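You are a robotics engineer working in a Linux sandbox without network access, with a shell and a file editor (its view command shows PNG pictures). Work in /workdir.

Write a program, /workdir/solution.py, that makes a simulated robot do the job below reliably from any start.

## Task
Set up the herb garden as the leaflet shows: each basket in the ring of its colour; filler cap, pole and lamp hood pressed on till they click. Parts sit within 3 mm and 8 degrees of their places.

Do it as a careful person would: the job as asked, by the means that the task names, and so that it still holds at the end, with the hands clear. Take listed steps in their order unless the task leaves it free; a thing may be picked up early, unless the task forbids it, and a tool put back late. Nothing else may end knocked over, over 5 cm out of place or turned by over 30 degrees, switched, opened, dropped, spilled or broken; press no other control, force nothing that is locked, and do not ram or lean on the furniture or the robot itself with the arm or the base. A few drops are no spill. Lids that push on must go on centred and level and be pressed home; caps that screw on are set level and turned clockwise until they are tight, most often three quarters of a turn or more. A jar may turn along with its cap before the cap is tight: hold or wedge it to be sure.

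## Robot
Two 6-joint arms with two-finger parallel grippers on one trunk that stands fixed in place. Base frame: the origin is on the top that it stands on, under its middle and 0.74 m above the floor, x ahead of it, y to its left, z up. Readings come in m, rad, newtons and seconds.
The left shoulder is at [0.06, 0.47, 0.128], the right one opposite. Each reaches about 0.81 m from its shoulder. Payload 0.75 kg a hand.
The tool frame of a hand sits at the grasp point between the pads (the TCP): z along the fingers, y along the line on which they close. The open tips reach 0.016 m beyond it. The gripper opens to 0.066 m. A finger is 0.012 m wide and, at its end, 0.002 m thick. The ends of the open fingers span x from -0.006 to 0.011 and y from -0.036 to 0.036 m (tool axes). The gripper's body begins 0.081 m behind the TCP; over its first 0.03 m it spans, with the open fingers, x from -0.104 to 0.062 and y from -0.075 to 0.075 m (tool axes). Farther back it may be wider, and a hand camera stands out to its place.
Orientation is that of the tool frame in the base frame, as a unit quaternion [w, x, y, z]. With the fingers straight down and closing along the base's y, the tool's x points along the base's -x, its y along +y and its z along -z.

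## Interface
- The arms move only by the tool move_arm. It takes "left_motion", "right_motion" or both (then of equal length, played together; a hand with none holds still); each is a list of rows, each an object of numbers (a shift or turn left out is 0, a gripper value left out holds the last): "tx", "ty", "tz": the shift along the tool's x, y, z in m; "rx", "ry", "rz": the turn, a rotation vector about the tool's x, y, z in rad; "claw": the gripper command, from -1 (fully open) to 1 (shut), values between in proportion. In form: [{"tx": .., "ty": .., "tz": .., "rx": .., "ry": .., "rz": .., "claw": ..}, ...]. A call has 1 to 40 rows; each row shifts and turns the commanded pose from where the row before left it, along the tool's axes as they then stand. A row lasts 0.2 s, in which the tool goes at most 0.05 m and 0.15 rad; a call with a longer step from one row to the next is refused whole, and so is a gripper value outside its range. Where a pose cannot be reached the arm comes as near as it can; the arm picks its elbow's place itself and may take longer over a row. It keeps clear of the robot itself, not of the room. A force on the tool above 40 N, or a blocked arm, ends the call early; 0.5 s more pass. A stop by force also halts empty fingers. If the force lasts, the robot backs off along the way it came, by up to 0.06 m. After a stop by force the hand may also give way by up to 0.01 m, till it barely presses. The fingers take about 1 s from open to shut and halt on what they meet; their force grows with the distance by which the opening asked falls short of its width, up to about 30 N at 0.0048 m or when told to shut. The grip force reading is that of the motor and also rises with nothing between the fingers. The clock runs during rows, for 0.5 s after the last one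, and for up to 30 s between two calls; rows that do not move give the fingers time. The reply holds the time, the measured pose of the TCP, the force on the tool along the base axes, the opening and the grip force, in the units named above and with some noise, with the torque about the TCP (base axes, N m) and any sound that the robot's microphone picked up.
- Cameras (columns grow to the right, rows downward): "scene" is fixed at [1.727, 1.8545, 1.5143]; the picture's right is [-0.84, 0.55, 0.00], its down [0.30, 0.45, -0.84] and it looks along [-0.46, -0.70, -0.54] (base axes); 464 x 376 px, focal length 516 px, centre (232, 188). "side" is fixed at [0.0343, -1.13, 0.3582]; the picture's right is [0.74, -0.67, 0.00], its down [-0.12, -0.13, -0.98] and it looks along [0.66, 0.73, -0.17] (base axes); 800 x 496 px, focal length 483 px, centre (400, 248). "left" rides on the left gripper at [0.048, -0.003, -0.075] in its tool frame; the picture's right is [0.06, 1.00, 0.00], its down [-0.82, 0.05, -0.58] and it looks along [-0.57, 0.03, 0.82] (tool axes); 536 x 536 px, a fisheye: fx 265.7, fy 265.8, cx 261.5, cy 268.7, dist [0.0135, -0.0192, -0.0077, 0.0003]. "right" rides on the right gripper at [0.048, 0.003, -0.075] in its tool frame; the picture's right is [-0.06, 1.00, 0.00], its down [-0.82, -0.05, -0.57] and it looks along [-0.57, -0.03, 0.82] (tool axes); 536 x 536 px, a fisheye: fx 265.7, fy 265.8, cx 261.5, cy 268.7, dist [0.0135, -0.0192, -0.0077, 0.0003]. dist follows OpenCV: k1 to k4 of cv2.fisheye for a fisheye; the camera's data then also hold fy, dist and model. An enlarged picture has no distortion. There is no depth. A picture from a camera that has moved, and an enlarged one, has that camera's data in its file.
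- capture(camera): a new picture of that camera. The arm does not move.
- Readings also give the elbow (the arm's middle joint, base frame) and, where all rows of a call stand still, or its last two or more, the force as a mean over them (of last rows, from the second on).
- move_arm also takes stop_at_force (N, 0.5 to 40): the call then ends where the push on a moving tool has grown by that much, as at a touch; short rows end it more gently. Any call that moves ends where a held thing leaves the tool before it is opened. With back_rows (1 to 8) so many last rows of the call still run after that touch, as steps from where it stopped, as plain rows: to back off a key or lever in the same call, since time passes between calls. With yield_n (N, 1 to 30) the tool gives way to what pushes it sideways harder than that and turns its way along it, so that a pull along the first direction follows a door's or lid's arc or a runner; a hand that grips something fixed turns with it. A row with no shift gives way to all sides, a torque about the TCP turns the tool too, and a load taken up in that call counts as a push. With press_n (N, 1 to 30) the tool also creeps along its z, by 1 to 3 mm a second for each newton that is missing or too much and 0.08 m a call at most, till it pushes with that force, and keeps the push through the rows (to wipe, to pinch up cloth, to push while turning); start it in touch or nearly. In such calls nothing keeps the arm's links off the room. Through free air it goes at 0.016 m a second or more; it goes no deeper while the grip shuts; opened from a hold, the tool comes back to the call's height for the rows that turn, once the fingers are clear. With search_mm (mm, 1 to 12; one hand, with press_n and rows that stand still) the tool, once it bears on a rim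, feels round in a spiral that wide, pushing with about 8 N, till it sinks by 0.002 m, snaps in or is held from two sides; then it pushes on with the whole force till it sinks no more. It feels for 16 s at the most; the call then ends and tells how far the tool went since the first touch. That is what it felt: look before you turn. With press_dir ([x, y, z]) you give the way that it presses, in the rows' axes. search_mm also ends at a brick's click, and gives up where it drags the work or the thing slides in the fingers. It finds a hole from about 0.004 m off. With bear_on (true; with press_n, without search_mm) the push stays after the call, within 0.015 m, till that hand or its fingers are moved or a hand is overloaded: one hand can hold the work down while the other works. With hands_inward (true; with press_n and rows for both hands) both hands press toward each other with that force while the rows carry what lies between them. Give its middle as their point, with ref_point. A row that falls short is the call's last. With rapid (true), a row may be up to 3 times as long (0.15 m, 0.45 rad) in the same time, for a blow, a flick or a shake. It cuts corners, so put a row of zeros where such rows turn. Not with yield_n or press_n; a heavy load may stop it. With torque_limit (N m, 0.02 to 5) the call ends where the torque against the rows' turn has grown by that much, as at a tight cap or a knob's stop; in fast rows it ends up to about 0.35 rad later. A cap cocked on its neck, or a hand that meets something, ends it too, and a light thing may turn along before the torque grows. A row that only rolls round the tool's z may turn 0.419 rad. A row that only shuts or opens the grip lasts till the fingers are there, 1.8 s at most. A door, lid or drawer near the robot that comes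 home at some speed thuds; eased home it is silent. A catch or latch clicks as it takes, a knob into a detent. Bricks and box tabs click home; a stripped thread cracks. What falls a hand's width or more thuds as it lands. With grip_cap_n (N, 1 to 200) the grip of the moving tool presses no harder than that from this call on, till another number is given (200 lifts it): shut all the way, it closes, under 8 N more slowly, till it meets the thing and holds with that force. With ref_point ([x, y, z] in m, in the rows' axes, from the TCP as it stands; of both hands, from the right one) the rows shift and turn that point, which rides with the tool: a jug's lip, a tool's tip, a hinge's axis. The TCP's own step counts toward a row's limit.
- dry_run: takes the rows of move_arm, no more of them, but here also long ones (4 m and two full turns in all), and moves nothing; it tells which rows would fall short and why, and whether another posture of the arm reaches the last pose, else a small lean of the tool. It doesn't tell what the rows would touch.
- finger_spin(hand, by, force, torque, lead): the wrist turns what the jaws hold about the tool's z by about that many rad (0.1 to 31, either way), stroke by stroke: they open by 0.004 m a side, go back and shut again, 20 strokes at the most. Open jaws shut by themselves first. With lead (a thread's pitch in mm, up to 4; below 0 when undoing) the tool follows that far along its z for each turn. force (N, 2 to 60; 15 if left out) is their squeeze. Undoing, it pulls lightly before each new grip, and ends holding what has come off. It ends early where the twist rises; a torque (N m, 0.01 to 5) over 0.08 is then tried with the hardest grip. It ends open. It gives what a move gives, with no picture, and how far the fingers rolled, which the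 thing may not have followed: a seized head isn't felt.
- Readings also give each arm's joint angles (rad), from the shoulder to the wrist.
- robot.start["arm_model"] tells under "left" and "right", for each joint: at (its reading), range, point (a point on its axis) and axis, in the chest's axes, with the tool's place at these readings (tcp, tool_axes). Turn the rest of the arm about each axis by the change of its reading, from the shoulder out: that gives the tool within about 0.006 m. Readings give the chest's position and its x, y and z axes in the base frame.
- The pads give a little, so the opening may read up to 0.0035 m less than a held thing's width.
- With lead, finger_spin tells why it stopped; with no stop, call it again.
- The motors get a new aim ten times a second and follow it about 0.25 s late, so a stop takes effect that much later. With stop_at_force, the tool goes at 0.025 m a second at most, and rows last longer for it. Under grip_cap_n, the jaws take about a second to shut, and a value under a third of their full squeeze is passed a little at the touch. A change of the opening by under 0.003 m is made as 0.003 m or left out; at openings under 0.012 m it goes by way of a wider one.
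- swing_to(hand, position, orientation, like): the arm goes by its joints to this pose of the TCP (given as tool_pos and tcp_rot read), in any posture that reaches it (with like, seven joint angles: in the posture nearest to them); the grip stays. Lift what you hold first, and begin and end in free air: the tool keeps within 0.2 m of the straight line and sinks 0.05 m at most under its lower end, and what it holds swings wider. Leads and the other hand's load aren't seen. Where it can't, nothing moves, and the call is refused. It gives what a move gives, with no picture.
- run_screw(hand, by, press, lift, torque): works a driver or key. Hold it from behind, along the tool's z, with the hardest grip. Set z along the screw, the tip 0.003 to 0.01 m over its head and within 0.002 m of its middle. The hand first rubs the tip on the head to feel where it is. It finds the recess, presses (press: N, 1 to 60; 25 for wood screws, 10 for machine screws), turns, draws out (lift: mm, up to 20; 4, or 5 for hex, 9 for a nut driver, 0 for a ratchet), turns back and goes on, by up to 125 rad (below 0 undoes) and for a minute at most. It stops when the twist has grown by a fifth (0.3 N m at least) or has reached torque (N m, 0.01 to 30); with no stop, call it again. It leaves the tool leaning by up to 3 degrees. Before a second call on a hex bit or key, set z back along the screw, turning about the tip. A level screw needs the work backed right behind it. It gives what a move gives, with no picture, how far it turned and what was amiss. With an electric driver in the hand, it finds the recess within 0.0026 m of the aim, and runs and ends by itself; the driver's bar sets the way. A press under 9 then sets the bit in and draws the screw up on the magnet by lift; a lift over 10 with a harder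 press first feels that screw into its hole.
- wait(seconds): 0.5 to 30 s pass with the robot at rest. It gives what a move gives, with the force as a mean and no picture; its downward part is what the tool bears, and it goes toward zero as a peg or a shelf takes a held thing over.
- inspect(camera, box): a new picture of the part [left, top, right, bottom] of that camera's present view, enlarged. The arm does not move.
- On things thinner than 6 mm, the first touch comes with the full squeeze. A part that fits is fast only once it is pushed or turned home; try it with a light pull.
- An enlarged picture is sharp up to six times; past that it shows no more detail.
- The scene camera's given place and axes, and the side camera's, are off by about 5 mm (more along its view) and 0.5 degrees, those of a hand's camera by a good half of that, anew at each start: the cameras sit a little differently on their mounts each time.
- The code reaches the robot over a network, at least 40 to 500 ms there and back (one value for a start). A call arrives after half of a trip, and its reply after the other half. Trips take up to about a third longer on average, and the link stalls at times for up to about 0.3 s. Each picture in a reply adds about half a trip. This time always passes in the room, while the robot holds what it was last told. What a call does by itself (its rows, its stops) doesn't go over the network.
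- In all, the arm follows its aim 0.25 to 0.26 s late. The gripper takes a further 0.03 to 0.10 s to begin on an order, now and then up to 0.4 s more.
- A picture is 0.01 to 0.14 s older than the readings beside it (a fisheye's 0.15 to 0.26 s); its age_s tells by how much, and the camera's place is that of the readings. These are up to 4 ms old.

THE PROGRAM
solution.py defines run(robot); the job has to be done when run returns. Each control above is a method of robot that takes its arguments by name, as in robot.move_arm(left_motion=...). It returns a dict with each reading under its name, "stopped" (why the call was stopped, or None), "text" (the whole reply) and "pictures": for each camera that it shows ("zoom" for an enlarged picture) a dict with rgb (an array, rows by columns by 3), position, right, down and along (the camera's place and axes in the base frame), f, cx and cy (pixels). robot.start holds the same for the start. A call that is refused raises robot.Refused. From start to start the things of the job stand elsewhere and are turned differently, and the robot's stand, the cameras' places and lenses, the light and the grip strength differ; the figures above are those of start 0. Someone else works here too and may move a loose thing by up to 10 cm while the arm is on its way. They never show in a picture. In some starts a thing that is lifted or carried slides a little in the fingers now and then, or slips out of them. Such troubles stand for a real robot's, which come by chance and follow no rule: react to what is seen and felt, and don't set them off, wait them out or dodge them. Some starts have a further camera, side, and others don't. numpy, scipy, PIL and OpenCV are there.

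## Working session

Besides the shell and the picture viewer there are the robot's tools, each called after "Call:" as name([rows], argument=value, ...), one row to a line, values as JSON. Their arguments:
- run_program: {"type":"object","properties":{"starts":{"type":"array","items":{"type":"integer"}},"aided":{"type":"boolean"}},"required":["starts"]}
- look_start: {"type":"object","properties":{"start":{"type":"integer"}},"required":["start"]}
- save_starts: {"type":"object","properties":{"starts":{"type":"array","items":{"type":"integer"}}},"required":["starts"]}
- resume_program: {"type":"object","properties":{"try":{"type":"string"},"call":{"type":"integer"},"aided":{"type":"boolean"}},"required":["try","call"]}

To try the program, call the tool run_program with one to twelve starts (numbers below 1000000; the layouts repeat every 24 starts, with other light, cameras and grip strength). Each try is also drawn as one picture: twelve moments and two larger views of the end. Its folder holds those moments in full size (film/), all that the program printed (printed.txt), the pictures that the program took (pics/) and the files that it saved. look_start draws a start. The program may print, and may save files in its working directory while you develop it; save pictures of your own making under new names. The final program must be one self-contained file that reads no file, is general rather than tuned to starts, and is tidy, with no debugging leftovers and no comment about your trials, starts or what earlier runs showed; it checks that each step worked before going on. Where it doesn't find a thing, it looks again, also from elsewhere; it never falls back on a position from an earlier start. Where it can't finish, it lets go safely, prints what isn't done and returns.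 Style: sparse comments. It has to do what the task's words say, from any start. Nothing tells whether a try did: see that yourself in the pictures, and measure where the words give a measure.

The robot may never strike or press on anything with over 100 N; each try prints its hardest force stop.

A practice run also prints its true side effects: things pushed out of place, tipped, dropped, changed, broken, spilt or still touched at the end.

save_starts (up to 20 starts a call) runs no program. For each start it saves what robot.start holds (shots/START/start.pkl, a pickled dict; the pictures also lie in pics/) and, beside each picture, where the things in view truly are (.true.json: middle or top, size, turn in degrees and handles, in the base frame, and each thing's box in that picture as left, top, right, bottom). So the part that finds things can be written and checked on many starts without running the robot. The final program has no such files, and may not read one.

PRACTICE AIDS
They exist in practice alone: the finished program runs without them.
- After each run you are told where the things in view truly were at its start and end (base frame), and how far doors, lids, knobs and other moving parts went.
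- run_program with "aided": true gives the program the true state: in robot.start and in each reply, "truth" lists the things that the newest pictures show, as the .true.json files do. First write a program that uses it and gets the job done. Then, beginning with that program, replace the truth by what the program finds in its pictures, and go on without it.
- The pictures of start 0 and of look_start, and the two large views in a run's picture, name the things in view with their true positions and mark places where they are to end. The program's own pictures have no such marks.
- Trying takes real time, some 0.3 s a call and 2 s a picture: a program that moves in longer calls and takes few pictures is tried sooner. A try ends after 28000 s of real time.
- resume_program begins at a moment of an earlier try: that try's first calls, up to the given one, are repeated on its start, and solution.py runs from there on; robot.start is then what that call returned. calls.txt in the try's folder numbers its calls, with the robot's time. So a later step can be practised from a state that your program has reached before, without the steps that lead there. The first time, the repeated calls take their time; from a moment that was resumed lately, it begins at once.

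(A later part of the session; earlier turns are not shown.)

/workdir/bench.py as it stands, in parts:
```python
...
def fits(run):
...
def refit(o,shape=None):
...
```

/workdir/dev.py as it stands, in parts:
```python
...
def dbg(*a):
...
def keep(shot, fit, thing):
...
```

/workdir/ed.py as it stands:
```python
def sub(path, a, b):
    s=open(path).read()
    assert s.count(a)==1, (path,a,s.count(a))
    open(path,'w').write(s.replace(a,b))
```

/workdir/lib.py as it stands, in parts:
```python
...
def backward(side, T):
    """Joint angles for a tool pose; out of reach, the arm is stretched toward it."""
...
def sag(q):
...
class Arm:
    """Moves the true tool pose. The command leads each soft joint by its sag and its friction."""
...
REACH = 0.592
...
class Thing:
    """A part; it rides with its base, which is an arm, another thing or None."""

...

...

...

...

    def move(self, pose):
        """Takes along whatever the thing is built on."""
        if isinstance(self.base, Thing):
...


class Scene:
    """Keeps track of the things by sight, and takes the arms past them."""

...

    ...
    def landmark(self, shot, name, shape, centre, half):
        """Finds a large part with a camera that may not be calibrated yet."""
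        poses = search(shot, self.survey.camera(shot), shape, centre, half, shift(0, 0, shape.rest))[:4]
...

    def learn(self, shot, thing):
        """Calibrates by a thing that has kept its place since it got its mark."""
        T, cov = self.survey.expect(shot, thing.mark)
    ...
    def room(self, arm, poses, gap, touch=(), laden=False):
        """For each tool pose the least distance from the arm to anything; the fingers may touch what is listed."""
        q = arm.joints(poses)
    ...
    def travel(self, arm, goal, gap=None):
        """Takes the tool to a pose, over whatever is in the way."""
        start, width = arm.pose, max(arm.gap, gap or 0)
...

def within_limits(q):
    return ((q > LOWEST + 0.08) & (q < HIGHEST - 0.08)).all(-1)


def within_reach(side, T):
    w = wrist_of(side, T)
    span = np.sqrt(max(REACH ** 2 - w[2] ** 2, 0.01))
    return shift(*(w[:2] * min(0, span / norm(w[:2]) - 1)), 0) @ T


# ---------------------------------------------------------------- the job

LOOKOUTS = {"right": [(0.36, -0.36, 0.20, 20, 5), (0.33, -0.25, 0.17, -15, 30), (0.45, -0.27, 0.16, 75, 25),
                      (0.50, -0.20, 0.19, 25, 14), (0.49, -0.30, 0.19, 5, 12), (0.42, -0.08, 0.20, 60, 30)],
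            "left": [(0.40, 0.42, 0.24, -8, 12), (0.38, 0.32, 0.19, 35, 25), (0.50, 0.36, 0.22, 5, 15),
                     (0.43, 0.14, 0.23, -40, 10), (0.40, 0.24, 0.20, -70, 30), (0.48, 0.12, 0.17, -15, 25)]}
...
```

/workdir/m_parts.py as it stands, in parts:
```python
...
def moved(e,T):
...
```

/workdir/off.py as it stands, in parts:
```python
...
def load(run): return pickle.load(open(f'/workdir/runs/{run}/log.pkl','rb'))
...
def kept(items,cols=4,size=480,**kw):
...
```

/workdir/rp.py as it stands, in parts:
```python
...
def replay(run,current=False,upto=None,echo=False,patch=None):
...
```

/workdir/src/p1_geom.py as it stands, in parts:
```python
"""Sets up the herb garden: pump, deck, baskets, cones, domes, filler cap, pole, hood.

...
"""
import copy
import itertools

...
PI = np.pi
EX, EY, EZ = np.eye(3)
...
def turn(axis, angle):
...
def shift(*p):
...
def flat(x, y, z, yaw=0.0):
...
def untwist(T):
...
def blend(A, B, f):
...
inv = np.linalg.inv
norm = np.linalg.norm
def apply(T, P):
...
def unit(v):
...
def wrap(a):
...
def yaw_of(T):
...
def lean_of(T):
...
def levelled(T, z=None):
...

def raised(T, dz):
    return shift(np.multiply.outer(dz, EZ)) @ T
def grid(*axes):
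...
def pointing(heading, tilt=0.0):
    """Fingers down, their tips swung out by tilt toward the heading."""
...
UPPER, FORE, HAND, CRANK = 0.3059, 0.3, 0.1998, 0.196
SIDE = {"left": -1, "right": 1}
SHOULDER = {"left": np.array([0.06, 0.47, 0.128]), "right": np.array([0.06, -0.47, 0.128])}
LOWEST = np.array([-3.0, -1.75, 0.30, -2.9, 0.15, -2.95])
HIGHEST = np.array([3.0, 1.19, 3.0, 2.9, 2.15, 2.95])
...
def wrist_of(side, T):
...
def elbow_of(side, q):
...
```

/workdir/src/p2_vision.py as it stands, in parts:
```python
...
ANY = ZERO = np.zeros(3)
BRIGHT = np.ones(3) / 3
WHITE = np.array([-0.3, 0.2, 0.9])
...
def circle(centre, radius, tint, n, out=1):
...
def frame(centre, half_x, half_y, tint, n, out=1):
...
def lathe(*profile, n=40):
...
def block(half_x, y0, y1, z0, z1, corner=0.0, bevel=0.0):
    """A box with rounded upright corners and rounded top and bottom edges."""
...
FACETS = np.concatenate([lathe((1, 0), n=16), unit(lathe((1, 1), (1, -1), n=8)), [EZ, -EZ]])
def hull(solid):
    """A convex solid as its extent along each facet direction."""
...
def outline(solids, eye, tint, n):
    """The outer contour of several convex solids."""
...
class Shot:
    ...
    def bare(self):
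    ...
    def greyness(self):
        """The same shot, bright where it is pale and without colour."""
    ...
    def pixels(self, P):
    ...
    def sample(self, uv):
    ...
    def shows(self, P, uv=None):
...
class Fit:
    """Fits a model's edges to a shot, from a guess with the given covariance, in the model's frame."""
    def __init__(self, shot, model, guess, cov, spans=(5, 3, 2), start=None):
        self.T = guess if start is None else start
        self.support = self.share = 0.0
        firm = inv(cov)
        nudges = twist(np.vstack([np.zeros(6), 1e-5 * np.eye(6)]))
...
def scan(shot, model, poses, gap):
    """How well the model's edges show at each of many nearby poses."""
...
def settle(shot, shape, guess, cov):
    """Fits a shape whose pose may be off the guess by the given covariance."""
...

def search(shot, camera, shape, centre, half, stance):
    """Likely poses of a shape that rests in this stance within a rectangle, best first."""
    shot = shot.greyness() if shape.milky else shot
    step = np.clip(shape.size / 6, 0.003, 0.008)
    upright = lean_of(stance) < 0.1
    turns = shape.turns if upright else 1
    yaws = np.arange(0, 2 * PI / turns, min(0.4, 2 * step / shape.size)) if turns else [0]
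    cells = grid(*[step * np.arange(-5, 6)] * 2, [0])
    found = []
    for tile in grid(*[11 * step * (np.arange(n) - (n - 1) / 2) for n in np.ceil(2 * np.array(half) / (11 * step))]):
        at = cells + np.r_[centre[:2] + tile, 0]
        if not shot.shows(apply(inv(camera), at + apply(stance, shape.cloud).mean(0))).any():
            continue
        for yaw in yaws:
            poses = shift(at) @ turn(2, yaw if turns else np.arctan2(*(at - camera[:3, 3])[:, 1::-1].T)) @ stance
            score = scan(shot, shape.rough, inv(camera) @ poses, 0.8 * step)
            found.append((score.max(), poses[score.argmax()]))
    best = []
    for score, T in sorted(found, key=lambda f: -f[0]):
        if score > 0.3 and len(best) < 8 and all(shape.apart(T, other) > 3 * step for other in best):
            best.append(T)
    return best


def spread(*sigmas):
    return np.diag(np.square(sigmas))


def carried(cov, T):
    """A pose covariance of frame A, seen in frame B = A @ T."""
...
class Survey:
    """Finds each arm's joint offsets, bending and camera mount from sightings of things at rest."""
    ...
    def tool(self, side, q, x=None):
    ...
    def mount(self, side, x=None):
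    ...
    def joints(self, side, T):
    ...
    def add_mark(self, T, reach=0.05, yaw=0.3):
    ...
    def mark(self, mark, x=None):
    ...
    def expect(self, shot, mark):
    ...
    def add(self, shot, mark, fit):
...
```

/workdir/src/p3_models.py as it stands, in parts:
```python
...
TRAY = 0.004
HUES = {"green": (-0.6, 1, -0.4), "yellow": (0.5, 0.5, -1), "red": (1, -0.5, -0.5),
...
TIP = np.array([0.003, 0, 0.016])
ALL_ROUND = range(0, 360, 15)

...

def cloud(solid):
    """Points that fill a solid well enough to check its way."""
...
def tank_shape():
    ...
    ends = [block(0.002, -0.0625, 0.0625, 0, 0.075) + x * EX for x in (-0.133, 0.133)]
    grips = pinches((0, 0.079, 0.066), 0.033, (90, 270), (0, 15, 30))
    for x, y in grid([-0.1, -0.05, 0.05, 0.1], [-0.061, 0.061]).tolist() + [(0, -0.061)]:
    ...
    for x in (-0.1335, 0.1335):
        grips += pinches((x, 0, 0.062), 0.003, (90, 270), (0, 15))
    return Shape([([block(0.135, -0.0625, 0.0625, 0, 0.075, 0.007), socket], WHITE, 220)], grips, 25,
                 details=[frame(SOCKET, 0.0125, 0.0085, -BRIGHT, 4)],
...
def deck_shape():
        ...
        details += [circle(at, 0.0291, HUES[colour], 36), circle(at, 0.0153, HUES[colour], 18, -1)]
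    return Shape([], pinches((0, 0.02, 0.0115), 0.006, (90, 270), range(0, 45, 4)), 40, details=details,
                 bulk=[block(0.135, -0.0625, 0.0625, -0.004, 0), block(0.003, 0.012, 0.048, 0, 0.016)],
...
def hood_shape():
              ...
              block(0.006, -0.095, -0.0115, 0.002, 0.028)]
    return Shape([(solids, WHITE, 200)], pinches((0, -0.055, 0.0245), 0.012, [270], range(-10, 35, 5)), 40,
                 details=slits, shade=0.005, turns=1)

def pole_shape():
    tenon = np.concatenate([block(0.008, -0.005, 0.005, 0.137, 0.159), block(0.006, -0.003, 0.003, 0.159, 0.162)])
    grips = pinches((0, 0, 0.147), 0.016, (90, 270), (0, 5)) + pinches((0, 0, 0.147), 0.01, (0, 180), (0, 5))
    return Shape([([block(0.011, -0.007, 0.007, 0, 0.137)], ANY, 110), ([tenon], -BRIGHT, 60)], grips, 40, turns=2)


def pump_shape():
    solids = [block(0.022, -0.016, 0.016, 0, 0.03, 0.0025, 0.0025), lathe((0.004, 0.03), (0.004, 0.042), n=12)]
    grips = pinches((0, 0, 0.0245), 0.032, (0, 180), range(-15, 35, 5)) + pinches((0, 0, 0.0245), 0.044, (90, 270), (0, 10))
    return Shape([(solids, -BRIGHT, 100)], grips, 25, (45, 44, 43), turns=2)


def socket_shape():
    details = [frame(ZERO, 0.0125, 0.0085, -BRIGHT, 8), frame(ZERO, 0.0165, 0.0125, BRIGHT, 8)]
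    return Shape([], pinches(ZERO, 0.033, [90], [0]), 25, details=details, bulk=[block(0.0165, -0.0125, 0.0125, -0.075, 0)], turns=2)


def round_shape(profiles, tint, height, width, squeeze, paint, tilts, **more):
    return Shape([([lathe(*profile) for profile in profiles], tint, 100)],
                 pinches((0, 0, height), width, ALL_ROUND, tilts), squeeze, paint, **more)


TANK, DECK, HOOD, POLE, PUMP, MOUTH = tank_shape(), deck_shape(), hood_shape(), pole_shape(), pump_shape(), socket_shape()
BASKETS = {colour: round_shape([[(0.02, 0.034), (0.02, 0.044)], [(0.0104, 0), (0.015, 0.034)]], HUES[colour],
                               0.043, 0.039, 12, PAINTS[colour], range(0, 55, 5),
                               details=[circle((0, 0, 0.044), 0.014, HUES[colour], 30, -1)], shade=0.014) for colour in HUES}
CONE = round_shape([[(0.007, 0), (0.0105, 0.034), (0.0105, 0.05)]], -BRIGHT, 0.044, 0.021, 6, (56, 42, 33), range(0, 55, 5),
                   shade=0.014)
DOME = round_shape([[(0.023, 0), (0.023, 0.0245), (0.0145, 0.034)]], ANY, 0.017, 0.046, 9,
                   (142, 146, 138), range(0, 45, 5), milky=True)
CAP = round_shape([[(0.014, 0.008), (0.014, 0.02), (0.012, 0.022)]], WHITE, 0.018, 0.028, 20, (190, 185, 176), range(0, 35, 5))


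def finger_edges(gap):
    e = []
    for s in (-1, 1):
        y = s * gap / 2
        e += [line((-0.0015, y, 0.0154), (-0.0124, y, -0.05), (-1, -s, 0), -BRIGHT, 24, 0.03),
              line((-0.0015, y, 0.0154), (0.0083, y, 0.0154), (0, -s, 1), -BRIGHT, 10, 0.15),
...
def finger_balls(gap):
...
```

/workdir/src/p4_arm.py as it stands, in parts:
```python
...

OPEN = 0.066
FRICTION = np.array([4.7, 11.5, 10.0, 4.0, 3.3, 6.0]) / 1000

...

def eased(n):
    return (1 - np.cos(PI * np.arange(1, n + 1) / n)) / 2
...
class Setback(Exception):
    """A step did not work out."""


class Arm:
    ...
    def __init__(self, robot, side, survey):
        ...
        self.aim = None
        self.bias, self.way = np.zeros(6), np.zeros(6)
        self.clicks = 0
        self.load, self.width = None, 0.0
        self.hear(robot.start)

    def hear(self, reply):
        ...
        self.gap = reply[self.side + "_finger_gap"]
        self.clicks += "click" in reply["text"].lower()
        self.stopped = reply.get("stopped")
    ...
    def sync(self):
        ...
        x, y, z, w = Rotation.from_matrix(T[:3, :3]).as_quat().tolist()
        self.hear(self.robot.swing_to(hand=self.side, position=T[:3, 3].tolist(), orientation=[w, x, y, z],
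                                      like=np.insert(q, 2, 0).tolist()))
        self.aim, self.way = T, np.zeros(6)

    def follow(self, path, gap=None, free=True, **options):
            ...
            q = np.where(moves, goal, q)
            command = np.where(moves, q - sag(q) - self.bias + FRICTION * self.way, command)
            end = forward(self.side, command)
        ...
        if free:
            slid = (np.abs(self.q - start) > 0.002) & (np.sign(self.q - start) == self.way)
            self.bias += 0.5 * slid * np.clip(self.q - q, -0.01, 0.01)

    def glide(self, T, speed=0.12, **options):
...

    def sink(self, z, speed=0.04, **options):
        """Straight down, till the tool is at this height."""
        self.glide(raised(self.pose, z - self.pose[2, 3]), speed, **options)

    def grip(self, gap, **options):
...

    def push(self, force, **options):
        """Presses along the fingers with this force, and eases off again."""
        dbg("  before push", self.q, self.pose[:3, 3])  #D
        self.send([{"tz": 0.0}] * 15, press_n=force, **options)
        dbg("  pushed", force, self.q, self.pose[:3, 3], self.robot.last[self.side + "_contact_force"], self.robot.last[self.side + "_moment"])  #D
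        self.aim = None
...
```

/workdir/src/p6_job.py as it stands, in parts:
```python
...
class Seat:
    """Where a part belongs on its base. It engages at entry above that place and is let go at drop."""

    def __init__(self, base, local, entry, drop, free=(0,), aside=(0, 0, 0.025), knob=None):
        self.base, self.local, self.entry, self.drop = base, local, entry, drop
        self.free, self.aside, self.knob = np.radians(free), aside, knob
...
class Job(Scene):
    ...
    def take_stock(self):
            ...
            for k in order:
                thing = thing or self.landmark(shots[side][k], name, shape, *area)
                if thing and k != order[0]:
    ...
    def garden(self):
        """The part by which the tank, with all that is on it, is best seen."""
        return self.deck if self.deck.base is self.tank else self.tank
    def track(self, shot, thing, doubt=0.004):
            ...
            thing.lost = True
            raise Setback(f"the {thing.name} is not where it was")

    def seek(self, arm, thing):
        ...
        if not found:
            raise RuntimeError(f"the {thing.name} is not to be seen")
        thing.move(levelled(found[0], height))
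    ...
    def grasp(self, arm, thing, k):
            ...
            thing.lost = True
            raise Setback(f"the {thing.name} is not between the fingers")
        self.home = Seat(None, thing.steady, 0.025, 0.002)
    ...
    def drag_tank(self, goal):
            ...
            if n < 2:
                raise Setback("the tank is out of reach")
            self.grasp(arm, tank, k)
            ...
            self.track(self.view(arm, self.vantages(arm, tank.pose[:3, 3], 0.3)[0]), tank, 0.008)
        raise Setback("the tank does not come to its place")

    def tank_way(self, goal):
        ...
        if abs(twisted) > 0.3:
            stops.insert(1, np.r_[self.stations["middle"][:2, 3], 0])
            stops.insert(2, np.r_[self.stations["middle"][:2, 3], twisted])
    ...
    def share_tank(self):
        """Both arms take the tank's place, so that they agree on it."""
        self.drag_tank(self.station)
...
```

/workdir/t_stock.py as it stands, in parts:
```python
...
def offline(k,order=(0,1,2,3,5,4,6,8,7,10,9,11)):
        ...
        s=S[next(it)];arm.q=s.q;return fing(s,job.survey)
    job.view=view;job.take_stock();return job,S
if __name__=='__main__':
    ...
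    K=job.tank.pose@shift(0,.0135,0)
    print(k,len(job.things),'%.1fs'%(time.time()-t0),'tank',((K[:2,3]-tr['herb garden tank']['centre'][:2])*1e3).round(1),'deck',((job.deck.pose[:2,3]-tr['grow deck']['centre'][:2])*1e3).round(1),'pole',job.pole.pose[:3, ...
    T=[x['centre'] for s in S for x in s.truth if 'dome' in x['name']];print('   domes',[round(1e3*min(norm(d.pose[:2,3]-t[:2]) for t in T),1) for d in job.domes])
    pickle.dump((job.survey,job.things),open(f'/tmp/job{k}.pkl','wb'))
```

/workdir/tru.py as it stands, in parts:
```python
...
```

```bash
cd /workdir && cat > a.py <<'EOF'
from bench import *
F=[o for o in fits('012_start5') if o['kind'] in('POLE','MOUTH','HOOD','CAP') and abs(o['cov'][0,0]-9e-6)>1e-9 and o['n']>690 and o['n'] not in(720,724,750)]
R=[refit(o) for o in F]
R=[r for r in R if r[2].share>0]
off.kept(R[:21],7,260,gamma=.7)
EOF
python3 a.py;  awk '$1>=773' runs/012_start5/dbg.txt | cut -c1-150 | grep -v push
```

```text
 773   track deck 1 0.383 [ 0.5 -0.8 -0.1 -1.1 -2.2 -2. ]
 773   spot pole 0.763 0.894 [-0.6  0.6 -2.2 14.6  3.5 36. ]
 773   CHECK pole True [-0.9  1.9 -3.9] 0.0166 -0.00582
 773 install hood [0.3451 0.3807 0.004 ] [0.0133 3.     0.0116 0.011 ] tilt 5
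 773   travel [0.4023 0.3843 0.0817] -0.005 (0.04, 0.04)
 778   track hood 0.9 0.723 [ 0.6  0.2 -0.4 -9.  -0.8  5.8]
 778    trim [ 0.0827 -0.6194 -0.0265]
 781   track hood 0.772 0.467 [ 0.4 -0.1 -0.3 -4.2 -0.5  1. ]
 781   at grasp [  1.   -1.3   0.7   2.9   6.  -10. ] -0.837
 781    trim [ 0.917   1.4288 -0.2911]
 782    trim [0.3876 0.5199 0.2107]
 783   gap 0.0133 0.012
 786   spot hood 0.793 0.482 [  0.4  -0.3  -0.7 -15.3   1.6  -3.1]
 786   travel [0.4626 0.1593 0.244 ] 0 (0.15, 0.09)
 791   track deck 0.833 0.0851 [-0.6  0.3  0.4  0.5  2.   7.5]
 791   spot pole 0.754 0.671 [-0.8  0.2 -0.6  1.7 -6.5  3.1]
 791   spot hood 0.84 0.479 [-0.  -0.2 -0.3 -1.7 -1.7 -0.3]
 794   track deck 0.56 0.0887 [-0.5  0.2  0.4  0.6  2.1  1.4]
 794   spot pole 0 0 [ 0. -0.  0.  0.  0. -0.]
 794   spot hood 0.877 0.479 [ 0.   0.1  0.1  2.3 -0.1 -0.2]
 794    trim [ 0.102  -0.2589 -0.0455]
 795   at place [  1.   -2.7  10.2 -11.  -19.6 -10.9]
 796   at place [  1.6  -3.3   7.7 -23.2 -34.4 -10.4]
 798   spot hood 0.852 0.474 [ 0.4  0.9  3.1 57.7 -1.7 -6.1]
 802   track deck 0.677 0.11 [-0.9  0.5  0.4  0.6  2.2  1.3]
 802   spot hood 0.902 0.726 [  1.5  -2.1   9.8  50.2 -24.8  -1.4]
 802   CHECK hood True [ 1.5 -2.1  9.8] 0.056 -0.0014
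 802   travel [0.4372 0.206  0.2457] 0 (0, 0.04)
 805    trim [-1.3314  0.0524 -0.2083]
 806    trim [1.441  1.0551 0.008 ]
 807    trim [-1.9333 -0.9327  0.1118]
 808    trim [ 1.3216 -0.0513  0.0953]
 809    trim [-1.0802 -0.1304 -0.2148]
 813 move_arm None heard: snap
 815   synced [ 0.6233  0.2925  1.1916 -0.0519  1.5529  0.527 ] [0.4357 0.2082 0.2268] [-4.8, 2.6, -1.6]
 819   track deck 0.957 0.0816 [ 0.   0.5  0.1  0.1  2.2 -0.8]
 819   spot hood 0.98 0.641 [  0.   -0.4  -7.1 -53.1  24.3  -3.6]
 819   CHECK hood True [ 1.7 -2.1  2.7] 0.00286 -0.0051
 819   travel [0.3118 0.15   0.2795] -0.005 (0, 0)
 822   travel [0.4088 0.2528 0.2795] -0.005 (0, 0)
 825   travel [0.36 0.46 0.26] -0.005 (0, 0)
```

View /tmp/m.png

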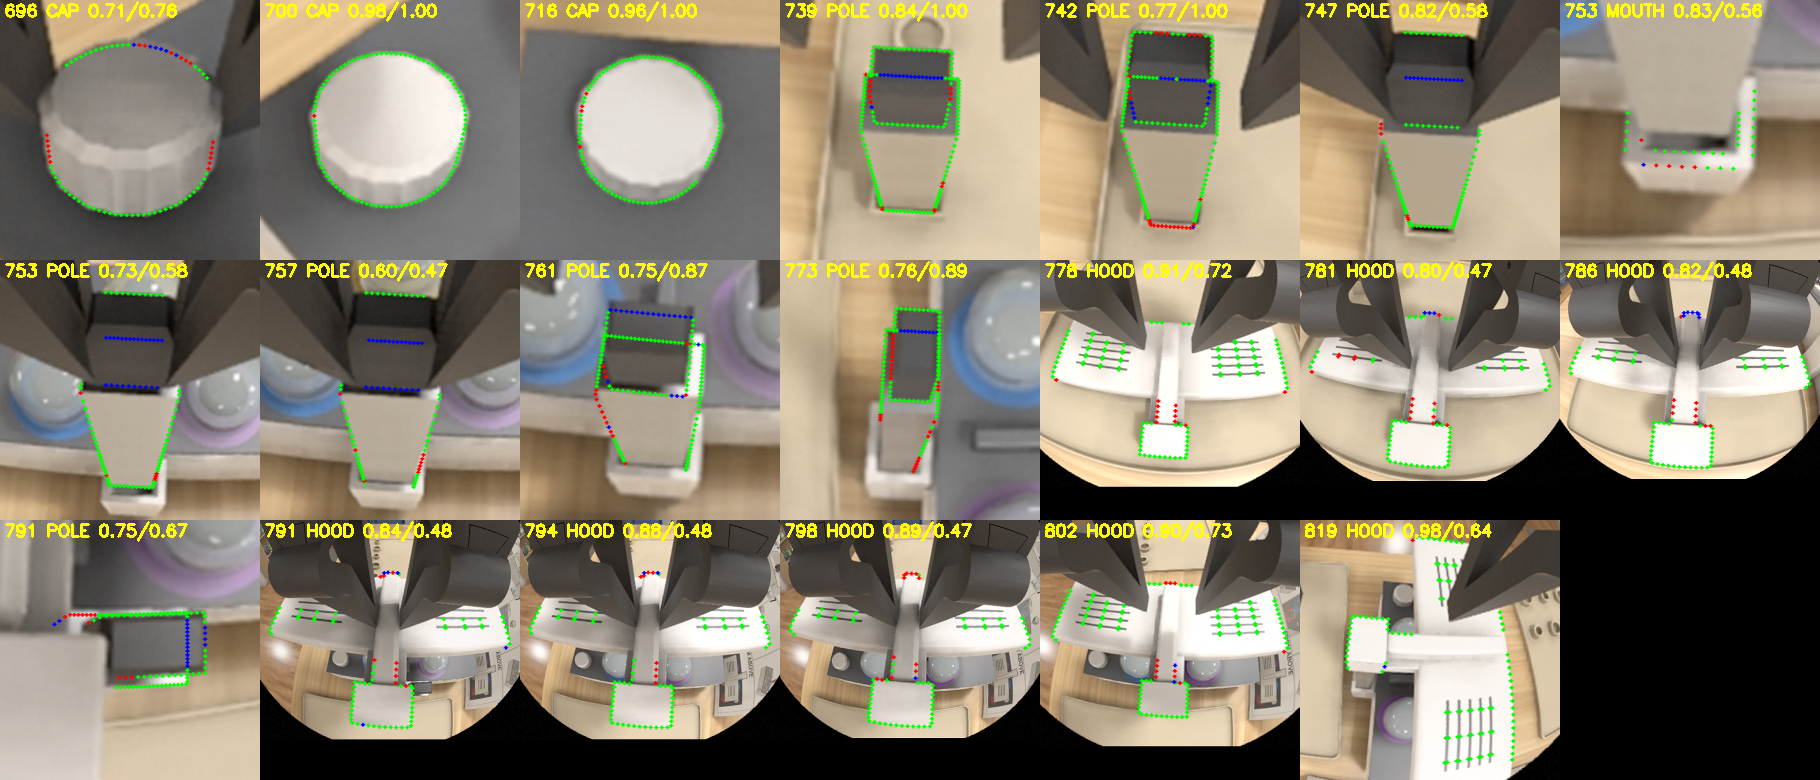

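```bash
cd /workdir
cat > a.py <<'EOF'
import rp,pickle,numpy as np,os
D=[]
for run in ('012_start5','012_start11','012_start0','012_start2'):
    rec={'left':[],'right':[]}
    def patch(m):
        old=m.Arm.follow;m.print=lambda *a:None
        def follow(self,path,gap=None,free=True,**o):
            q0=self.q.copy();old(self,path,gap,free,**o)
            if free: rec[self.side].append((self.q-q0,self.way.copy(),self.q-m.backward(self.side,self.aim)-m.sag(self.q),self.q-np.array(path[-1])))
        m.Arm.follow=follow
    rp.replay(run,patch=patch);D+=[np.array(v) for v in rec.values()]
pickle.dump(D,open('/tmp/fr.pkl','wb'))
EOF
python3 a.py; cat > a.py <<'EOF'
import pickle,numpy as np
np.set_printoptions(precision=2,suppress=True,linewidth=200)
D=pickle.load(open('/tmp/fr.pkl','rb'));F0=np.array([4.7,11.5,10,4,3.3,6])/1e3
def ev(a,b,show=False):
    E=[];S=[]
    for R in D:
        bias=np.zeros(6);F=F0.copy()
        for d,way,e,_ in R:
            slid=(abs(d)>.002)&(np.sign(d)==way);err=e-(bias-F*way)
            E.append(np.where(slid,err,np.nan));S.append(abs(d)<.03)
            c=slid*np.clip(err,-.01,.01);bias+=a*c;F=np.clip(F-b*c*way,.2*F0,2.5*F0)
        if show: print(len(R),F*1e3,bias*1e3)
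    E=np.abs(np.array(E))*1e3;S=np.array(S)
    return np.nanmean(np.where(S,E,np.nan),0),np.nanmean(np.where(~S,E,np.nan),0)
for a,b in((.5,0),(.2,0),(0,0),(.3,.1),(.3,.2),(.15,.1),(.15,.2),(.1,.05),(.4,.3)): print(a,b,*ev(a,b))
ev(.15,.1,True)
EOF
python3 a.py
```

```text
ended: RuntimeError('too many setbacks')
ended: RuntimeError('too many setbacks')
0.5 0 [1.74 4.15 7.63 3.83 3.83 3.62] [1.87 3.81 6.13 4.45 4.43 4.28]
0.2 0 [1.56 4.16 7.09 3.54 3.68 3.46] [1.66 3.57 5.79 4.15 4.18 3.92]
0 0 [1.64 4.94 7.7  3.59 4.97 3.7 ] [1.7  3.88 7.59 4.35 5.51 3.88]
0.3 0.1 [1.56 3.92 6.42 2.8  3.47 3.19] [1.71 3.56 5.66 4.17 4.22 3.98]
0.3 0.2 [1.58 3.97 6.46 2.82 3.59 3.26] [1.78 3.64 5.77 4.22 4.28 4.03]
0.15 0.1 [1.5  3.87 6.18 2.83 3.43 3.17] [1.63 3.45 5.62 4.07 4.18 3.81]
0.15 0.2 [1.53 3.86 6.23 2.83 3.55 3.21] [1.7  3.54 5.72 4.12 4.22 3.86]
0.1 0.05 [1.45 3.9  6.14 2.88 3.46 3.15] [1.58 3.43 5.6  4.08 4.19 3.75]
0.4 0.3 [1.68 4.14 6.84 2.86 3.74 3.4 ] [1.9  3.81 5.93 4.42 4.42 4.27]
203 [ 5.26 10.38  9.34  2.86  2.95  5.52] [ 0.92 -1.52  0.73 -1.71  0.48  0.03]
171 [ 4.22 12.67  7.32  2.13  2.06  2.94] [ 1.39  1.79 -1.6  -0.95 -0.84 -2.84]
218 [3.9  9.53 6.23 3.25 0.73 5.13] [-0.38 -0.49  0.67 -0.79  0.21 -1.01]
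154 [ 3.86 11.97  6.75  1.12  2.01  3.19] [-0.5   0.48 -1.85 -1.78  1.58  2.96]
21 [4.44 9.42 8.51 0.8  2.62 2.52] [ 0.88 -0.35  1.22 -0.11  1.   -1.14]
7 [ 5.43 10.49  8.64  4.21  1.63  7.25] [-0.5   0.22  0.69 -0.22 -1.79 -0.6 ]
30 [ 5.4  10.69  8.2   2.2   1.99  3.78] [ 1.45  1.26  1.03 -1.41 -0.62  1.1 ]
8 [4.57 9.1  8.41 4.47 1.84 6.7 ] [ 0.24  1.11  1.6  -0.33  0.32  0.98]
```

```bash
cd /workdir && python3 - <<'EOF'
from ed import sub
# ---- geometry
p='src/p1_geom.py'
sub(p,'''def raised(T, dz):''','''def upright(T):
    return lean_of(T) < 0.1


def raised(T, dz):''')
# ---- vision
p='src/p2_vision.py'
s=open(p).read();a=s.index('def search(');b=s.index('def spread(')
open(p,'w').write(s[:a]+'''def search(shot, camera, shape, centre, half, stance):
    """Likely poses of a shape that rests in this stance within a rectangle, best first."""
    coarse = shot.greyness() if shape.milky else shot
    standing = abs(stance[2, 2]) > 0.99
    size = shape.size if standing else max(shape.size, shape.height / 2)
    turns = shape.turns if standing else 1
    step = np.clip(size / 6, 0.003, 0.008) if standing else 0.004
    yaws = np.arange(0, 2 * PI / turns, min(0.4, 2 * step / size)) if turns else [0]
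    cells = grid(*[step * np.arange(-5, 6)] * 2, [0])
    found = []
    for tile in grid(*[11 * step * (np.arange(n) - (n - 1) / 2) for n in np.ceil(2 * np.array(half) / (11 * step))]):
        at = cells + np.r_[centre[:2] + tile, 0]
        P = apply(inv(camera), at + apply(stance, shape.core))
        if not (shot.shows(P) & shape.coloured(shot.sample(shot.pixels(P)[None])[0])).any():
            continue
        for yaw in yaws:
            poses = shift(at) @ turn(2, yaw if turns else np.arctan2(*(at - camera[:3, 3])[:, 1::-1].T)) @ stance
            score = scan(coarse, shape.rough, inv(camera) @ poses, 0.8 * step)
            found.append((score.max(), poses[score.argmax()]))
    best = []
    for score, T in sorted(found, key=lambda f: -f[0]):
        if score > 0.3 and len(best) < 10 and all(shape.apart(T, other) > 3 * step for other in best):
            best.append(T)
    return best


'''+s[b:])
sub(p,'''        self.support = self.share = 0.0
        firm = inv(cov)''','''        self.support = self.share = 0.0
        self.cov, firm = cov, inv(cov)''')
# ---- models
p='src/p3_models.py'
s=open(p).read()
a=s.index('ALL_ROUND = ');b=s.index('def cloud(')
s=s[:a]+'''TILTS = [*range(0, 55, 5), 65, 80, 90, 105, 125, 135, -15, -30, -40, -50, -65, -90, -125, -135]


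def pinches(point, width, headings, tilts):
    """Tool poses that pinch a point of a part, each with the width between the fingers."""
    return [(shift(point) @ pointing(*np.radians([heading, tilt])) @ shift(-PINCH), width)
            for tilt in tilts for heading in headings]


class Shape:
    """A kind of part.

    contours: convex solids whose outline shows, each group with its tint and number of samples
    details: further edges; brinks: edges that show only where they hide a drop
    shade: the height under which edges are of no use
    turns: the symmetry, 0 if round; rest: its height when it stands loose
    falls: the axis and the angle by which it may lie toppled
    """

    def __init__(self, contours, grips, squeeze, paint=None, details=(), brinks=(), bulk=None, shade=-1.0,
                 turns=0, rest=TRAY, falls=(), milky=False):
        self.contours, self.details, self.brinks, self.shade = contours, list(details), brinks, shade
        self.grips, self.widths = (np.array(a) for a in zip(*grips))
        self.squeeze, self.paint, self.turns, self.milky = squeeze, paint, turns, milky
        self.spins = turn(2, np.linspace(0, 2 * PI, turns or 24, endpoint=False))
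        self.solids = bulk or [solid for solids, _, _ in contours for solid in solids]
        self.hulls = [hull(solid) for solid in self.solids]
        corners = np.concatenate(self.solids)
        self.size, self.height = norm(corners[:, :2], axis=1).max(), corners[:, 2].max()
        self.core = (self.solids[0].min(0) + self.solids[0].max(0)) / 2
        self.cloud = np.concatenate([cloud(solid) for solid in self.solids])
        self.stances = [shift(0, 0, rest)]
        for axis, angle in falls:
            T = turn(axis, np.radians(angle)) @ shift(0, 0, -self.height / 2)
            self.stances.append(raised(T, TRAY / 2 - apply(T, corners)[:, 2].min()))

    def edges(self, eye):
        near = [e[((eye - e[:, 0]) * e[:, 2]).sum(1) < 0] for e in self.brinks]
        e = np.concatenate([outline(solids, eye, tint, n) for solids, tint, n in self.contours] + self.details + near)
        return e[e[:, 0, 2] > self.shade]

    def rough(self, eye):
        if not self.contours:
            e = self.edges(eye)
            return e[::len(e) // 56]
        e = np.concatenate([outline(solids, eye, BRIGHT if self.milky else tint, 80 // len(self.contours))
                            for solids, tint, _ in self.contours])
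        return e[e[:, 0, 2] > self.shade]

    def twisted(self, M):
        return abs(wrap(self.turns * yaw_of(M))) / max(self.turns, 1)

    def apart(self, A, B):
        """How far the part moves from pose A to pose B, apart from its symmetry."""
        M = inv(A) @ B
        return max(norm(M[:3, 3]), norm(apply(M, self.height * EZ) - self.height * EZ), self.twisted(M) * self.size)

    def doubt(self, pose, across, up=0.0005, lean=0.01):
        """The covariance of a part that rests about at this pose."""
        size = self.size if upright(pose) else max(self.size, self.height / 2)
        yaw = min(0.15, across / size) if self.turns or not upright(pose) else 1e-4
        return carried(spread(across, across, up, lean, lean, yaw), shift(-apply(pose, self.height / 2 * EZ)) @ pose)

    def coloured(self, rgb):
        if self.paint is None:
            return np.ones(rgb.shape[:-1], bool)
        seen, paint = (rgb + 1).sum(-1), np.array(self.paint)
        off = norm((rgb + 1) / seen[..., None] - paint / paint.sum(), axis=-1)
        return (off < 0.05 + 0.2 * np.ptp(paint) / paint.sum()) & (0.35 * paint.sum() < seen) & (seen < 2.4 * paint.sum())

    def painted(self, shot, T):
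        """Whether the picture has the part's colour at this pose."""
        P = apply(T, self.core + 0.6 * (self.solids[0] - self.core))
        P = P[shot.shows(P)]
        return self.paint is None or len(P) > 0 and self.coloured(np.median(shot.sample(shot.pixels(P)[None])[0], 0))


'''+s[b:]
a=s.index('def pole_shape');b=s.index('def finger_edges')
s=s[:a]+'''def pole_shape():
    tenon = np.concatenate([block(0.008, -0.005, 0.005, 0.137, 0.159), block(0.006, -0.003, 0.003, 0.159, 0.162)])
    grips = pinches((0, 0, 0.127), 0.022, [90], TILTS) + pinches((0, 0, 0.127), 0.014, [0], TILTS)
    return Shape([([block(0.011, -0.007, 0.007, 0, 0.137), tenon], ANY, 140)], grips, 40,
                 brinks=[frame(0.137 * EZ, 0.011, 0.007, ANY, 10, -1)], turns=2, falls=[(0, 90), (1, 90)])


def pump_shape():
    solids = [block(0.022, -0.016, 0.016, 0, 0.03, 0.0025, 0.0025), lathe((0.004, 0.03), (0.004, 0.042), n=12)]
    grips = pinches((0, 0, 0.0245), 0.032, [0], TILTS) + pinches((0, 0, 0.0245), 0.044, [90], TILTS)
    return Shape([(solids, -BRIGHT, 100)], grips, 25, (45, 44, 43), turns=2, falls=[(0, 90), (1, 90)])


def socket_shape():
    details = [frame(ZERO, 0.0125, 0.0085, -BRIGHT, 8), frame(ZERO, 0.0165, 0.0125, BRIGHT, 8)]
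    return Shape([], pinches(ZERO, 0.033, [90], [0]), 0, details=details,
                 bulk=[block(0.0165, -0.0125, 0.0125, -0.075, 0)], turns=2)


def round_shape(profiles, tint, height, width, squeeze, paint, falls, **more):
    return Shape([([lathe(*profile) for profile in profiles], tint, 100)], pinches((0, 0, height), width, [0], TILTS),
                 squeeze, paint, falls=[(1, angle) for angle in falls], **more)


TANK, DECK, HOOD = tank_shape(), deck_shape(), hood_shape()
POLE, PUMP, MOUTH = pole_shape(), pump_shape(), socket_shape()
BASKETS = {colour: round_shape([[(0.02, 0.034), (0.02, 0.044)], [(0.0104, 0), (0.015, 0.034)]], HUES[colour],
                               0.043, 0.039, 12, PAINTS[colour], (74, 180), shade=0.014,
                               details=[circle((0, 0, 0.044), 0.014, HUES[colour], 30, -1)]) for colour in HUES}
CONE = round_shape([[(0.007, 0), (0.0105, 0.034), (0.0105, 0.05)]], -BRIGHT, 0.044, 0.021, 6, (56, 42, 33), (86, 180),
                   shade=0.014)
DOME = round_shape([[(0.023, 0), (0.023, 0.0245), (0.0145, 0.034)]], ANY, 0.017, 0.046, 9, (142, 146, 138), (180, 90),
                   milky=True)
CAP = round_shape([[(0.014, 0.008), (0.014, 0.02), (0.012, 0.022)], [(0.009, 0), (0.009, 0.008)]], WHITE, 0.018, 0.028, 20,
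                  (190, 185, 176), (180, 90, 58), shade=0.007)


'''+s[b:]
open(p,'w').write(s)
sub(p,'''    return Shape([([block(0.135, -0.0625, 0.0625, 0, 0.075, 0.007), socket], WHITE, 220)], grips, 25,''',
'''    return Shape([([block(0.135, -0.0625, 0.0625, 0, 0.075, 0.007), socket], WHITE, 220)], grips, 40,''')
sub(p,'''(90, 270), (0, 15, 30))''','''(90, 270), (0, 15))''')
sub(p,'''(90, 270), range(0, 45, 4)), 40''','''(90, 270), range(-20, 53, 4)), 40''')
sub(p,'''[270], range(-10, 35, 5)), 40,''','''[270], range(-20, 45, 5)), 40,''')
# ---- arm
p='src/p4_arm.py'
sub(p,'''        self.bias, self.way = np.zeros(6), np.zeros(6)
        self.clicks = 0
        self.load, self.width = None, 0.0
''','''        self.bias, self.way, self.friction = np.zeros(6), np.zeros(6), FRICTION
        self.clicks = 0
        self.load = self.hold = self.home = None
        self.width = 0.0
''')
sub(p,'''        self.clicks += "click" in reply["text"].lower()''','''        self.clicks += any(sound in reply["text"].lower() for sound in ("click", "snap"))''')
sub(p,'''        self.hear(self.robot.swing_to(hand=self.side, position=T[:3, 3].tolist(), orientation=[w, x, y, z],
                                      like=np.insert(q, 2, 0).tolist()))
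''','''        with contextlib.suppress(self.robot.Refused):
            self.hear(self.robot.swing_to(hand=self.side, position=T[:3, 3].tolist(), orientation=[w, x, y, z],
                                          like=np.insert(q, 2, 0).tolist()))
''')
sub('src/p1_geom.py','import copy\n','import contextlib\nimport copy\n')
sub(p,'self.bias + FRICTION * self.way','self.bias + self.friction * self.way')
sub(p,'''            slid = (np.abs(self.q - start) > 0.002) & (np.sign(self.q - start) == self.way)
            self.bias += 0.5 * slid * np.clip(self.q - q, -0.01, 0.01)
''','''            miss = (np.abs(q - start) > 0.002) * np.clip(self.q - q, -0.01, 0.01)
            self.bias += 0.15 * miss
            self.friction = np.clip(self.friction - 0.15 * miss * self.way, 0.2 * FRICTION, 2 * FRICTION)
''')
sub(p,'''        self.send([{"tz": 0.0}] * 15, press_n=force, **options)''','''        self.send([{"tz": 0.0}] * 15, press_n=force)''')
sub(p,'''    def push(self, force, **options):''','''    def push(self, force):''')
sub(p,'''        dbg("  before push", self.q, self.pose[:3, 3])  #D
''','')
sub(p,'''self.q, self.pose[:3, 3], self.robot.last[self.side + "_contact_force"], self.robot.last[self.side + "_moment"])''','''self.pose[:3, 3], self.robot.last[self.side + "_contact_force"])''')
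sub(p,'''    def sink(self, z, speed=0.04, **options):
        """Straight down, till the tool is at this height."""
        self.glide(raised(self.pose, z - self.pose[2, 3]), speed, **options)
''','''    def sink(self, depth):
        self.glide(raised(self.pose, -depth), 0.04, free=False)

    def rise(self, height=HOVER):
        self.glide(within_reach(self.side, raised(self.pose, height)), 0.08)
''')
sub(p,'''OPEN = 0.066
''','''OPEN, HOVER, REACH = 0.066, 0.045, 0.592
''')
sub(p,'''def eased(n):''','''def within_limits(q):
    return ((q > LOWEST + 0.08) & (q < HIGHEST - 0.08)).all(-1)


def within_reach(side, T):
    w = wrist_of(side, T)
    span = np.sqrt(max(REACH ** 2 - w[2] ** 2, 0.01))
    return shift(*(w[:2] * min(0, span / norm(w[:2]) - 1)), 0) @ T


def opening(width):
    return min(OPEN, max(width + 0.015, 0.024))


def eased(n):''')
sub(p,'''    """A step did not work out."""
''','''    """Something did not work out, and is worth another try."""


class Stuck(Exception):
    """The job cannot be finished."""
''')
EOF
cat > src/p5_scene.py <<'EOF'


# ---------------------------------------------------------------- what stands where

LEAFLET = [hull(block(0.02, -0.12, 0.3, 0, 0.28 - 0.06 * k) + (0.12 + 0.0375 * k) * EX) for k in range(5)]
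PARKED = {"right": (0.36, -0.48, 0.24, 0, 5), "left": (0.36, 0.46, 0.26, 0, 5)}


def posture(x, y, z, heading, tilt):
    return shift(x, y, z) @ pointing(*np.radians([heading, tilt]))


class Thing:
    """A part; it rides with its base, which is an arm, another thing or None."""

    def __init__(self, name, shape, local, base=None):
        self.name, self.shape, self.local, self.base = name, shape, local, base
        self.mark, self.lost = None, False

    @property
    def pose(self):
        return self.local if self.base is None else self.base.pose @ self.local

    @property
    def steady(self):
        """The pose, levelled if the part stands upright; a toppled round part has its y axis level."""
        T = self.pose
        if upright(T):
            middle = shift(0, 0, self.shape.height / 2)
            return levelled(T @ middle) @ inv(middle)
        return T if self.shape.turns else T @ turn(2, np.arctan2(T[2, 1], T[2, 0]))

    @property
    def centre(self):
        return apply(self.pose, self.shape.core)

    def put(self, pose, base):
        self.base, self.local = base, pose if base is None else inv(base.pose) @ pose

    def move(self, pose):
        """Takes along whatever the thing is built on."""
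        if isinstance(self.base, Thing):
            self.base.move(pose @ inv(self.local))
        else:
            self.put(pose, self.base)


class Scene:
    """Keeps track of the things by sight, and takes the arms past them."""

    def __init__(self, robot):
        self.survey = Survey({side: mount_of(robot.start, side) for side in SIDE})
        self.arms = {side: Arm(robot, side, self.survey) for side in SIDE}
        self.things = []

    def fit(self, shot, shape, pose, cov, itself=None):
        camera = self.survey.camera(shot)
        guess = inv(camera) @ pose
        shot.blockers = []
        for thing in self.things:
            M = inv(thing.pose) @ camera
            way = apply(M, np.linspace(0, 1, 12)[:, None] * guess[:3, 3])
            near = norm(way[:, :2], axis=1).min() < shape.size + thing.shape.size + shape.height
            if near and thing is not itself and not thing.lost:
                shot.blockers += [(M, extent) for extent in thing.shape.hulls]
        fit = settle(shot, shape, guess, cov)
        fit.pose = camera @ fit.T
        fit.good = fit.support > 0.6 and fit.share > 0.12
        if itself: dbg("  fit", itself.name, fit.support, fit.share, (untwist(inv(pose) @ fit.pose) * 1e3).round(1)); keep(shot, fit, itself)  #D
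        return fit

    def vacant(self, point):
        return not any((FACETS @ apply(inv(thing.pose), point) < extent + 0.002).all()
                       for thing in self.things if not thing.lost for extent in thing.shape.hulls)

    def agree(self, shots, shape, pose, cov):
        """Fits a part to one shot after the other; gives how well they agree on it, and its pose."""
        supports = []
        for shot in shots:
            fit = self.fit(shot, shape, pose, cov)
            if not supports and not (fit.good and fit.share > 0.4 and shape.painted(shot, fit.T)):
                return 0.0, pose
            if fit.share > 0.4:
                supports.append(fit.support)
            if fit.good:
                pose, cov = fit.pose, 0.1 * cov + 4 * fit.cov
        if not self.vacant(apply(pose, shape.core)):
            return 0.0, pose
        return np.mean(sorted(supports)[-3:]) - 0.1 * (len(supports) < 2), pose

    def discover(self, shots, shape, centre, half, stance, lean=0.01):
        """The places at which the shots agree on such a part, as scores and poses, best first."""
        found = []
        for shot in shots:
            for T in search(shot, self.survey.camera(shot), shape, centre, half, stance):
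                if not any(score > 0.7 and shape.apart(T, other) < 0.008 for score, other in found):
                    order = [shot] + [other for other in shots if other is not shot]
                    found.append(self.agree(order, shape, T, shape.doubt(T, 0.003, 0.003, lean)))
        best = []
        for score, T in sorted(found, key=lambda f: -f[0]):
            if score > 0.66 and all(norm(apply(T, shape.core) - apply(other, shape.core)) > 1.5 * shape.size for _, other in best):
                dbg("  found", score, T[:3, 3], np.degrees(yaw_of(T)), lean_of(T))  #D
                best.append((score, T))
        return best

    def landmark(self, shot, name, shape, centre, half):
        """Finds a large part with a camera that may not be calibrated yet."""
        poses = search(shot, self.survey.camera(shot), shape, centre, half, shape.stances[0])[:4]
        fits = [self.fit(shot, shape, T, spread(0.008, 0.008, 0.015, 0.06, 0.06, 0.08)) for T in poses]
        fit = max(fits, key=lambda f: f.support * min(f.share, 0.7), default=None)
        dbg("  landmark", name, [(round(float(f.support), 2), round(f.share, 2)) for f in fits])  #D
        if fit and fit.support > 0.68 and fit.share > 0.55:
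            thing = Thing(name, shape, levelled(fit.pose, shape.stances[0][2, 3]))
            thing.mark = self.survey.add_mark(thing.pose)
            self.survey.add(shot, thing.mark, fit)
            return thing

    def learn(self, shot, thing):
        """Calibrates by a thing that has kept its place since it got its mark."""
        T, cov = self.survey.expect(shot, thing.mark)
        fit = self.fit(shot, thing.shape, self.survey.camera(shot) @ T, cov, thing)
        off = untwist(inv(T) @ fit.T)
        dbg("  learn", off @ inv(cov + fit.cov) @ off)  #D
        if fit.support > 0.65 and fit.share > 0.3 and off @ inv(cov + fit.cov) @ off < 80:
            self.survey.add(shot, thing.mark, fit)
        thing.move(self.survey.mark(thing.mark))

    def learn_fingers(self, shot):
        shot = shot.bare()
        T, cov = self.survey.expect(shot, None)
        poses = T @ shift(grid(*[np.linspace(-0.006, 0.006, 13)] * 3))
        e = finger_edges(shot.gap)
        fit = Fit(shot, lambda eye: e, T, cov, (6, 4, 3, 2), poses[scan(shot, lambda eye: e, poses, 0.001).argmax()])
        dbg("  fingers", fit.support)  #D
        if fit.support > 0.7:
            self.survey.add(shot, None, fit)

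    def room(self, arm, poses, gap, touch=(), laden=False):
        """For each tool pose the least distance from the arm to anything; the fingers may touch what is listed."""
        q = arm.joints(poses)
        fingers = finger_balls(gap)
        balls = np.concatenate([fingers, BODY])
        if laden:
            balls = np.concatenate([balls, np.pad(apply(arm.load.local, arm.load.shape.cloud), ((0, 0), (0, 1)))])
        wrist, elbow = apply(poses, [-HAND * EZ]), elbow_of(arm.side, q)[:, None]
        along = np.linspace(0, 1, 7)[:, None]
        P = np.concatenate([apply(poses, balls[:, :3]), wrist + along * (elbow - wrist),
                            elbow + along * (SHOULDER[arm.side] - elbow)], 1)
        radius = np.broadcast_to(np.r_[balls[:, 3], np.full(14, 0.045)], P.shape[:2])
        room = P[..., 2] - radius - TRAY
        room[:, :len(fingers)] += 0.012 * bool(touch)
        others = [(thing.pose, thing.shape.hulls, thing in touch) for thing in self.things
                  if thing is not arm.load and not thing.lost]
        for pose, hulls, spared in others + [(np.eye(4), LEAFLET, False)]:
            bounds = np.max(hulls, 0)
            low, high = -bounds[[8, 12, -1]], bounds[[0, 4, -2]]
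            near = P[..., 2] - radius < pose[2, 3] + norm(np.maximum(high, -low) * pose[2, :3], 1) + 0.03
            near[:, :len(fingers)] &= not spared
            L = apply(inv(pose), P[near])
            close = np.maximum(low - L, L - high).max(1) < radius[near] + 0.03
            near[near] = close
            if close.any():
                along_facets = L[close] @ FACETS.T
                distance = np.min([(along_facets - extent).max(1) for extent in hulls], 0)
                room[near] = np.minimum(room[near], distance - radius[near])
        return np.minimum(room.min(1), 0.03)

    def comfort(self, arm, poses, gap, touch, rise):
        """Rates tool poses that are to be reached from above; well under zero they are of no use."""
        q, reach = arm.joints(poses), norm(wrist_of(arm.side, raised(poses, 0.5 * rise)), axis=1)
        tilt = PI - lean_of(poses)
        score = np.full(len(poses), -1.0)
        fine = (reach < REACH) & (tilt < 0.98) & within_limits(q)
        if fine.any():
            room = np.min([self.room(arm, raised(poses[fine], f * rise), gap, touch) for f in (0, 0.3, 1)], 0)
            awkward = 12 * np.maximum(reach - 0.565, 0) + 0.2 * tilt + 0.05 * np.abs(q[:, 5]) + 4 * np.abs(poses[:, 2, 1])
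            score[fine] = np.minimum(room, 0.012) * np.exp(-np.sign(room) * awkward[fine])
        return score

    def vantages(self, arm, point, distance, swings=(0,), tilts=(15,)):
        """Free tool poses from which the hand's camera sees the point; swings turn them off the arm's own heading."""
        aim = self.survey.mount(arm.side)[:3, 3] + distance * unit(np.array([-0.22, 0, 1]))
        heading = np.arctan2(*(point - SHOULDER[arm.side])[1::-1])
        found = []
        for swing in swings:
            wished = [raised(shift(point) @ pointing(heading + swing, np.radians(tilt)) @ shift(-aim), rise)
                      for rise in (0, 0.03, 0.06, 0.1) for tilt in tilts]
            poses = np.array([within_reach(arm.side, T) for T in wished])
            fine = within_limits(arm.joints(poses)) & (self.room(arm, poses, OPEN) > 0.02)
            cost = norm((poses - wished)[:, :3, 3], axis=1) + 0.04 * np.arange(len(poses)) / len(tilts)
            if fine.any():
                found.append(poses[np.argmin(np.where(fine, cost, 9))])
        return found

    def travel(self, arm, goal, gap=None):
        """Takes the tool to a pose, over whatever is in the way."""
        start, width = arm.pose, max(arm.gap, gap or 0)
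        best = None
        for rises in sorted(itertools.product((0, 0.04, 0.09, 0.15), repeat=2), key=sum):
            stops = [raised(T, rise) for T, rise in zip((start, goal), rises) if rise] + [goal]
            stops = np.array([arm.q] + [arm.joints(within_reach(arm.side, T)) for T in stops])
            q = np.concatenate([np.linspace(a, b, int(np.abs(b - a).max() / 0.05) + 3) for a, b in zip(stops, stops[1:])])
            poses = self.survey.tool(arm.side, q)
            room = self.room(arm, poses, width, laden=arm.load is not None)
            gone = np.r_[0, np.cumsum(norm(np.diff(poses[:, :3, 3], axis=0), axis=1))]
            wanted = np.minimum(0.025, np.minimum(room[0] + 0.4 * gone, room[-1] + 0.4 * (gone[-1] - gone)))
            lack = (wanted - room).max() + 3 * max(0, (np.minimum(wanted, 0.004) - room).max())
            if best is None or lack < best[0] - 0.002:
                best = lack, stops, rises
            if lack < 0.003:
                break
        dbg("  travel", goal[:3, 3], best[0], best[2])  #D
        for k, stop in enumerate(best[1][1:]):
            arm.sweep(stop, gap=gap if k == len(best[1]) - 2 else None)

    def view(self, arm, pose):
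        self.travel(arm, pose, OPEN)
        return arm.look()

    def park(self, arm):
        if norm((arm.pose - posture(*PARKED[arm.side]))[:3, 3]) > 0.04:
            self.travel(arm, posture(*PARKED[arm.side]), OPEN)

    def make_way(self, arm):
        for other in self.arms.values():
            if other is not arm and not other.load:
                self.park(other)
EOF
cat > src/p6_hands.py <<'EOF'


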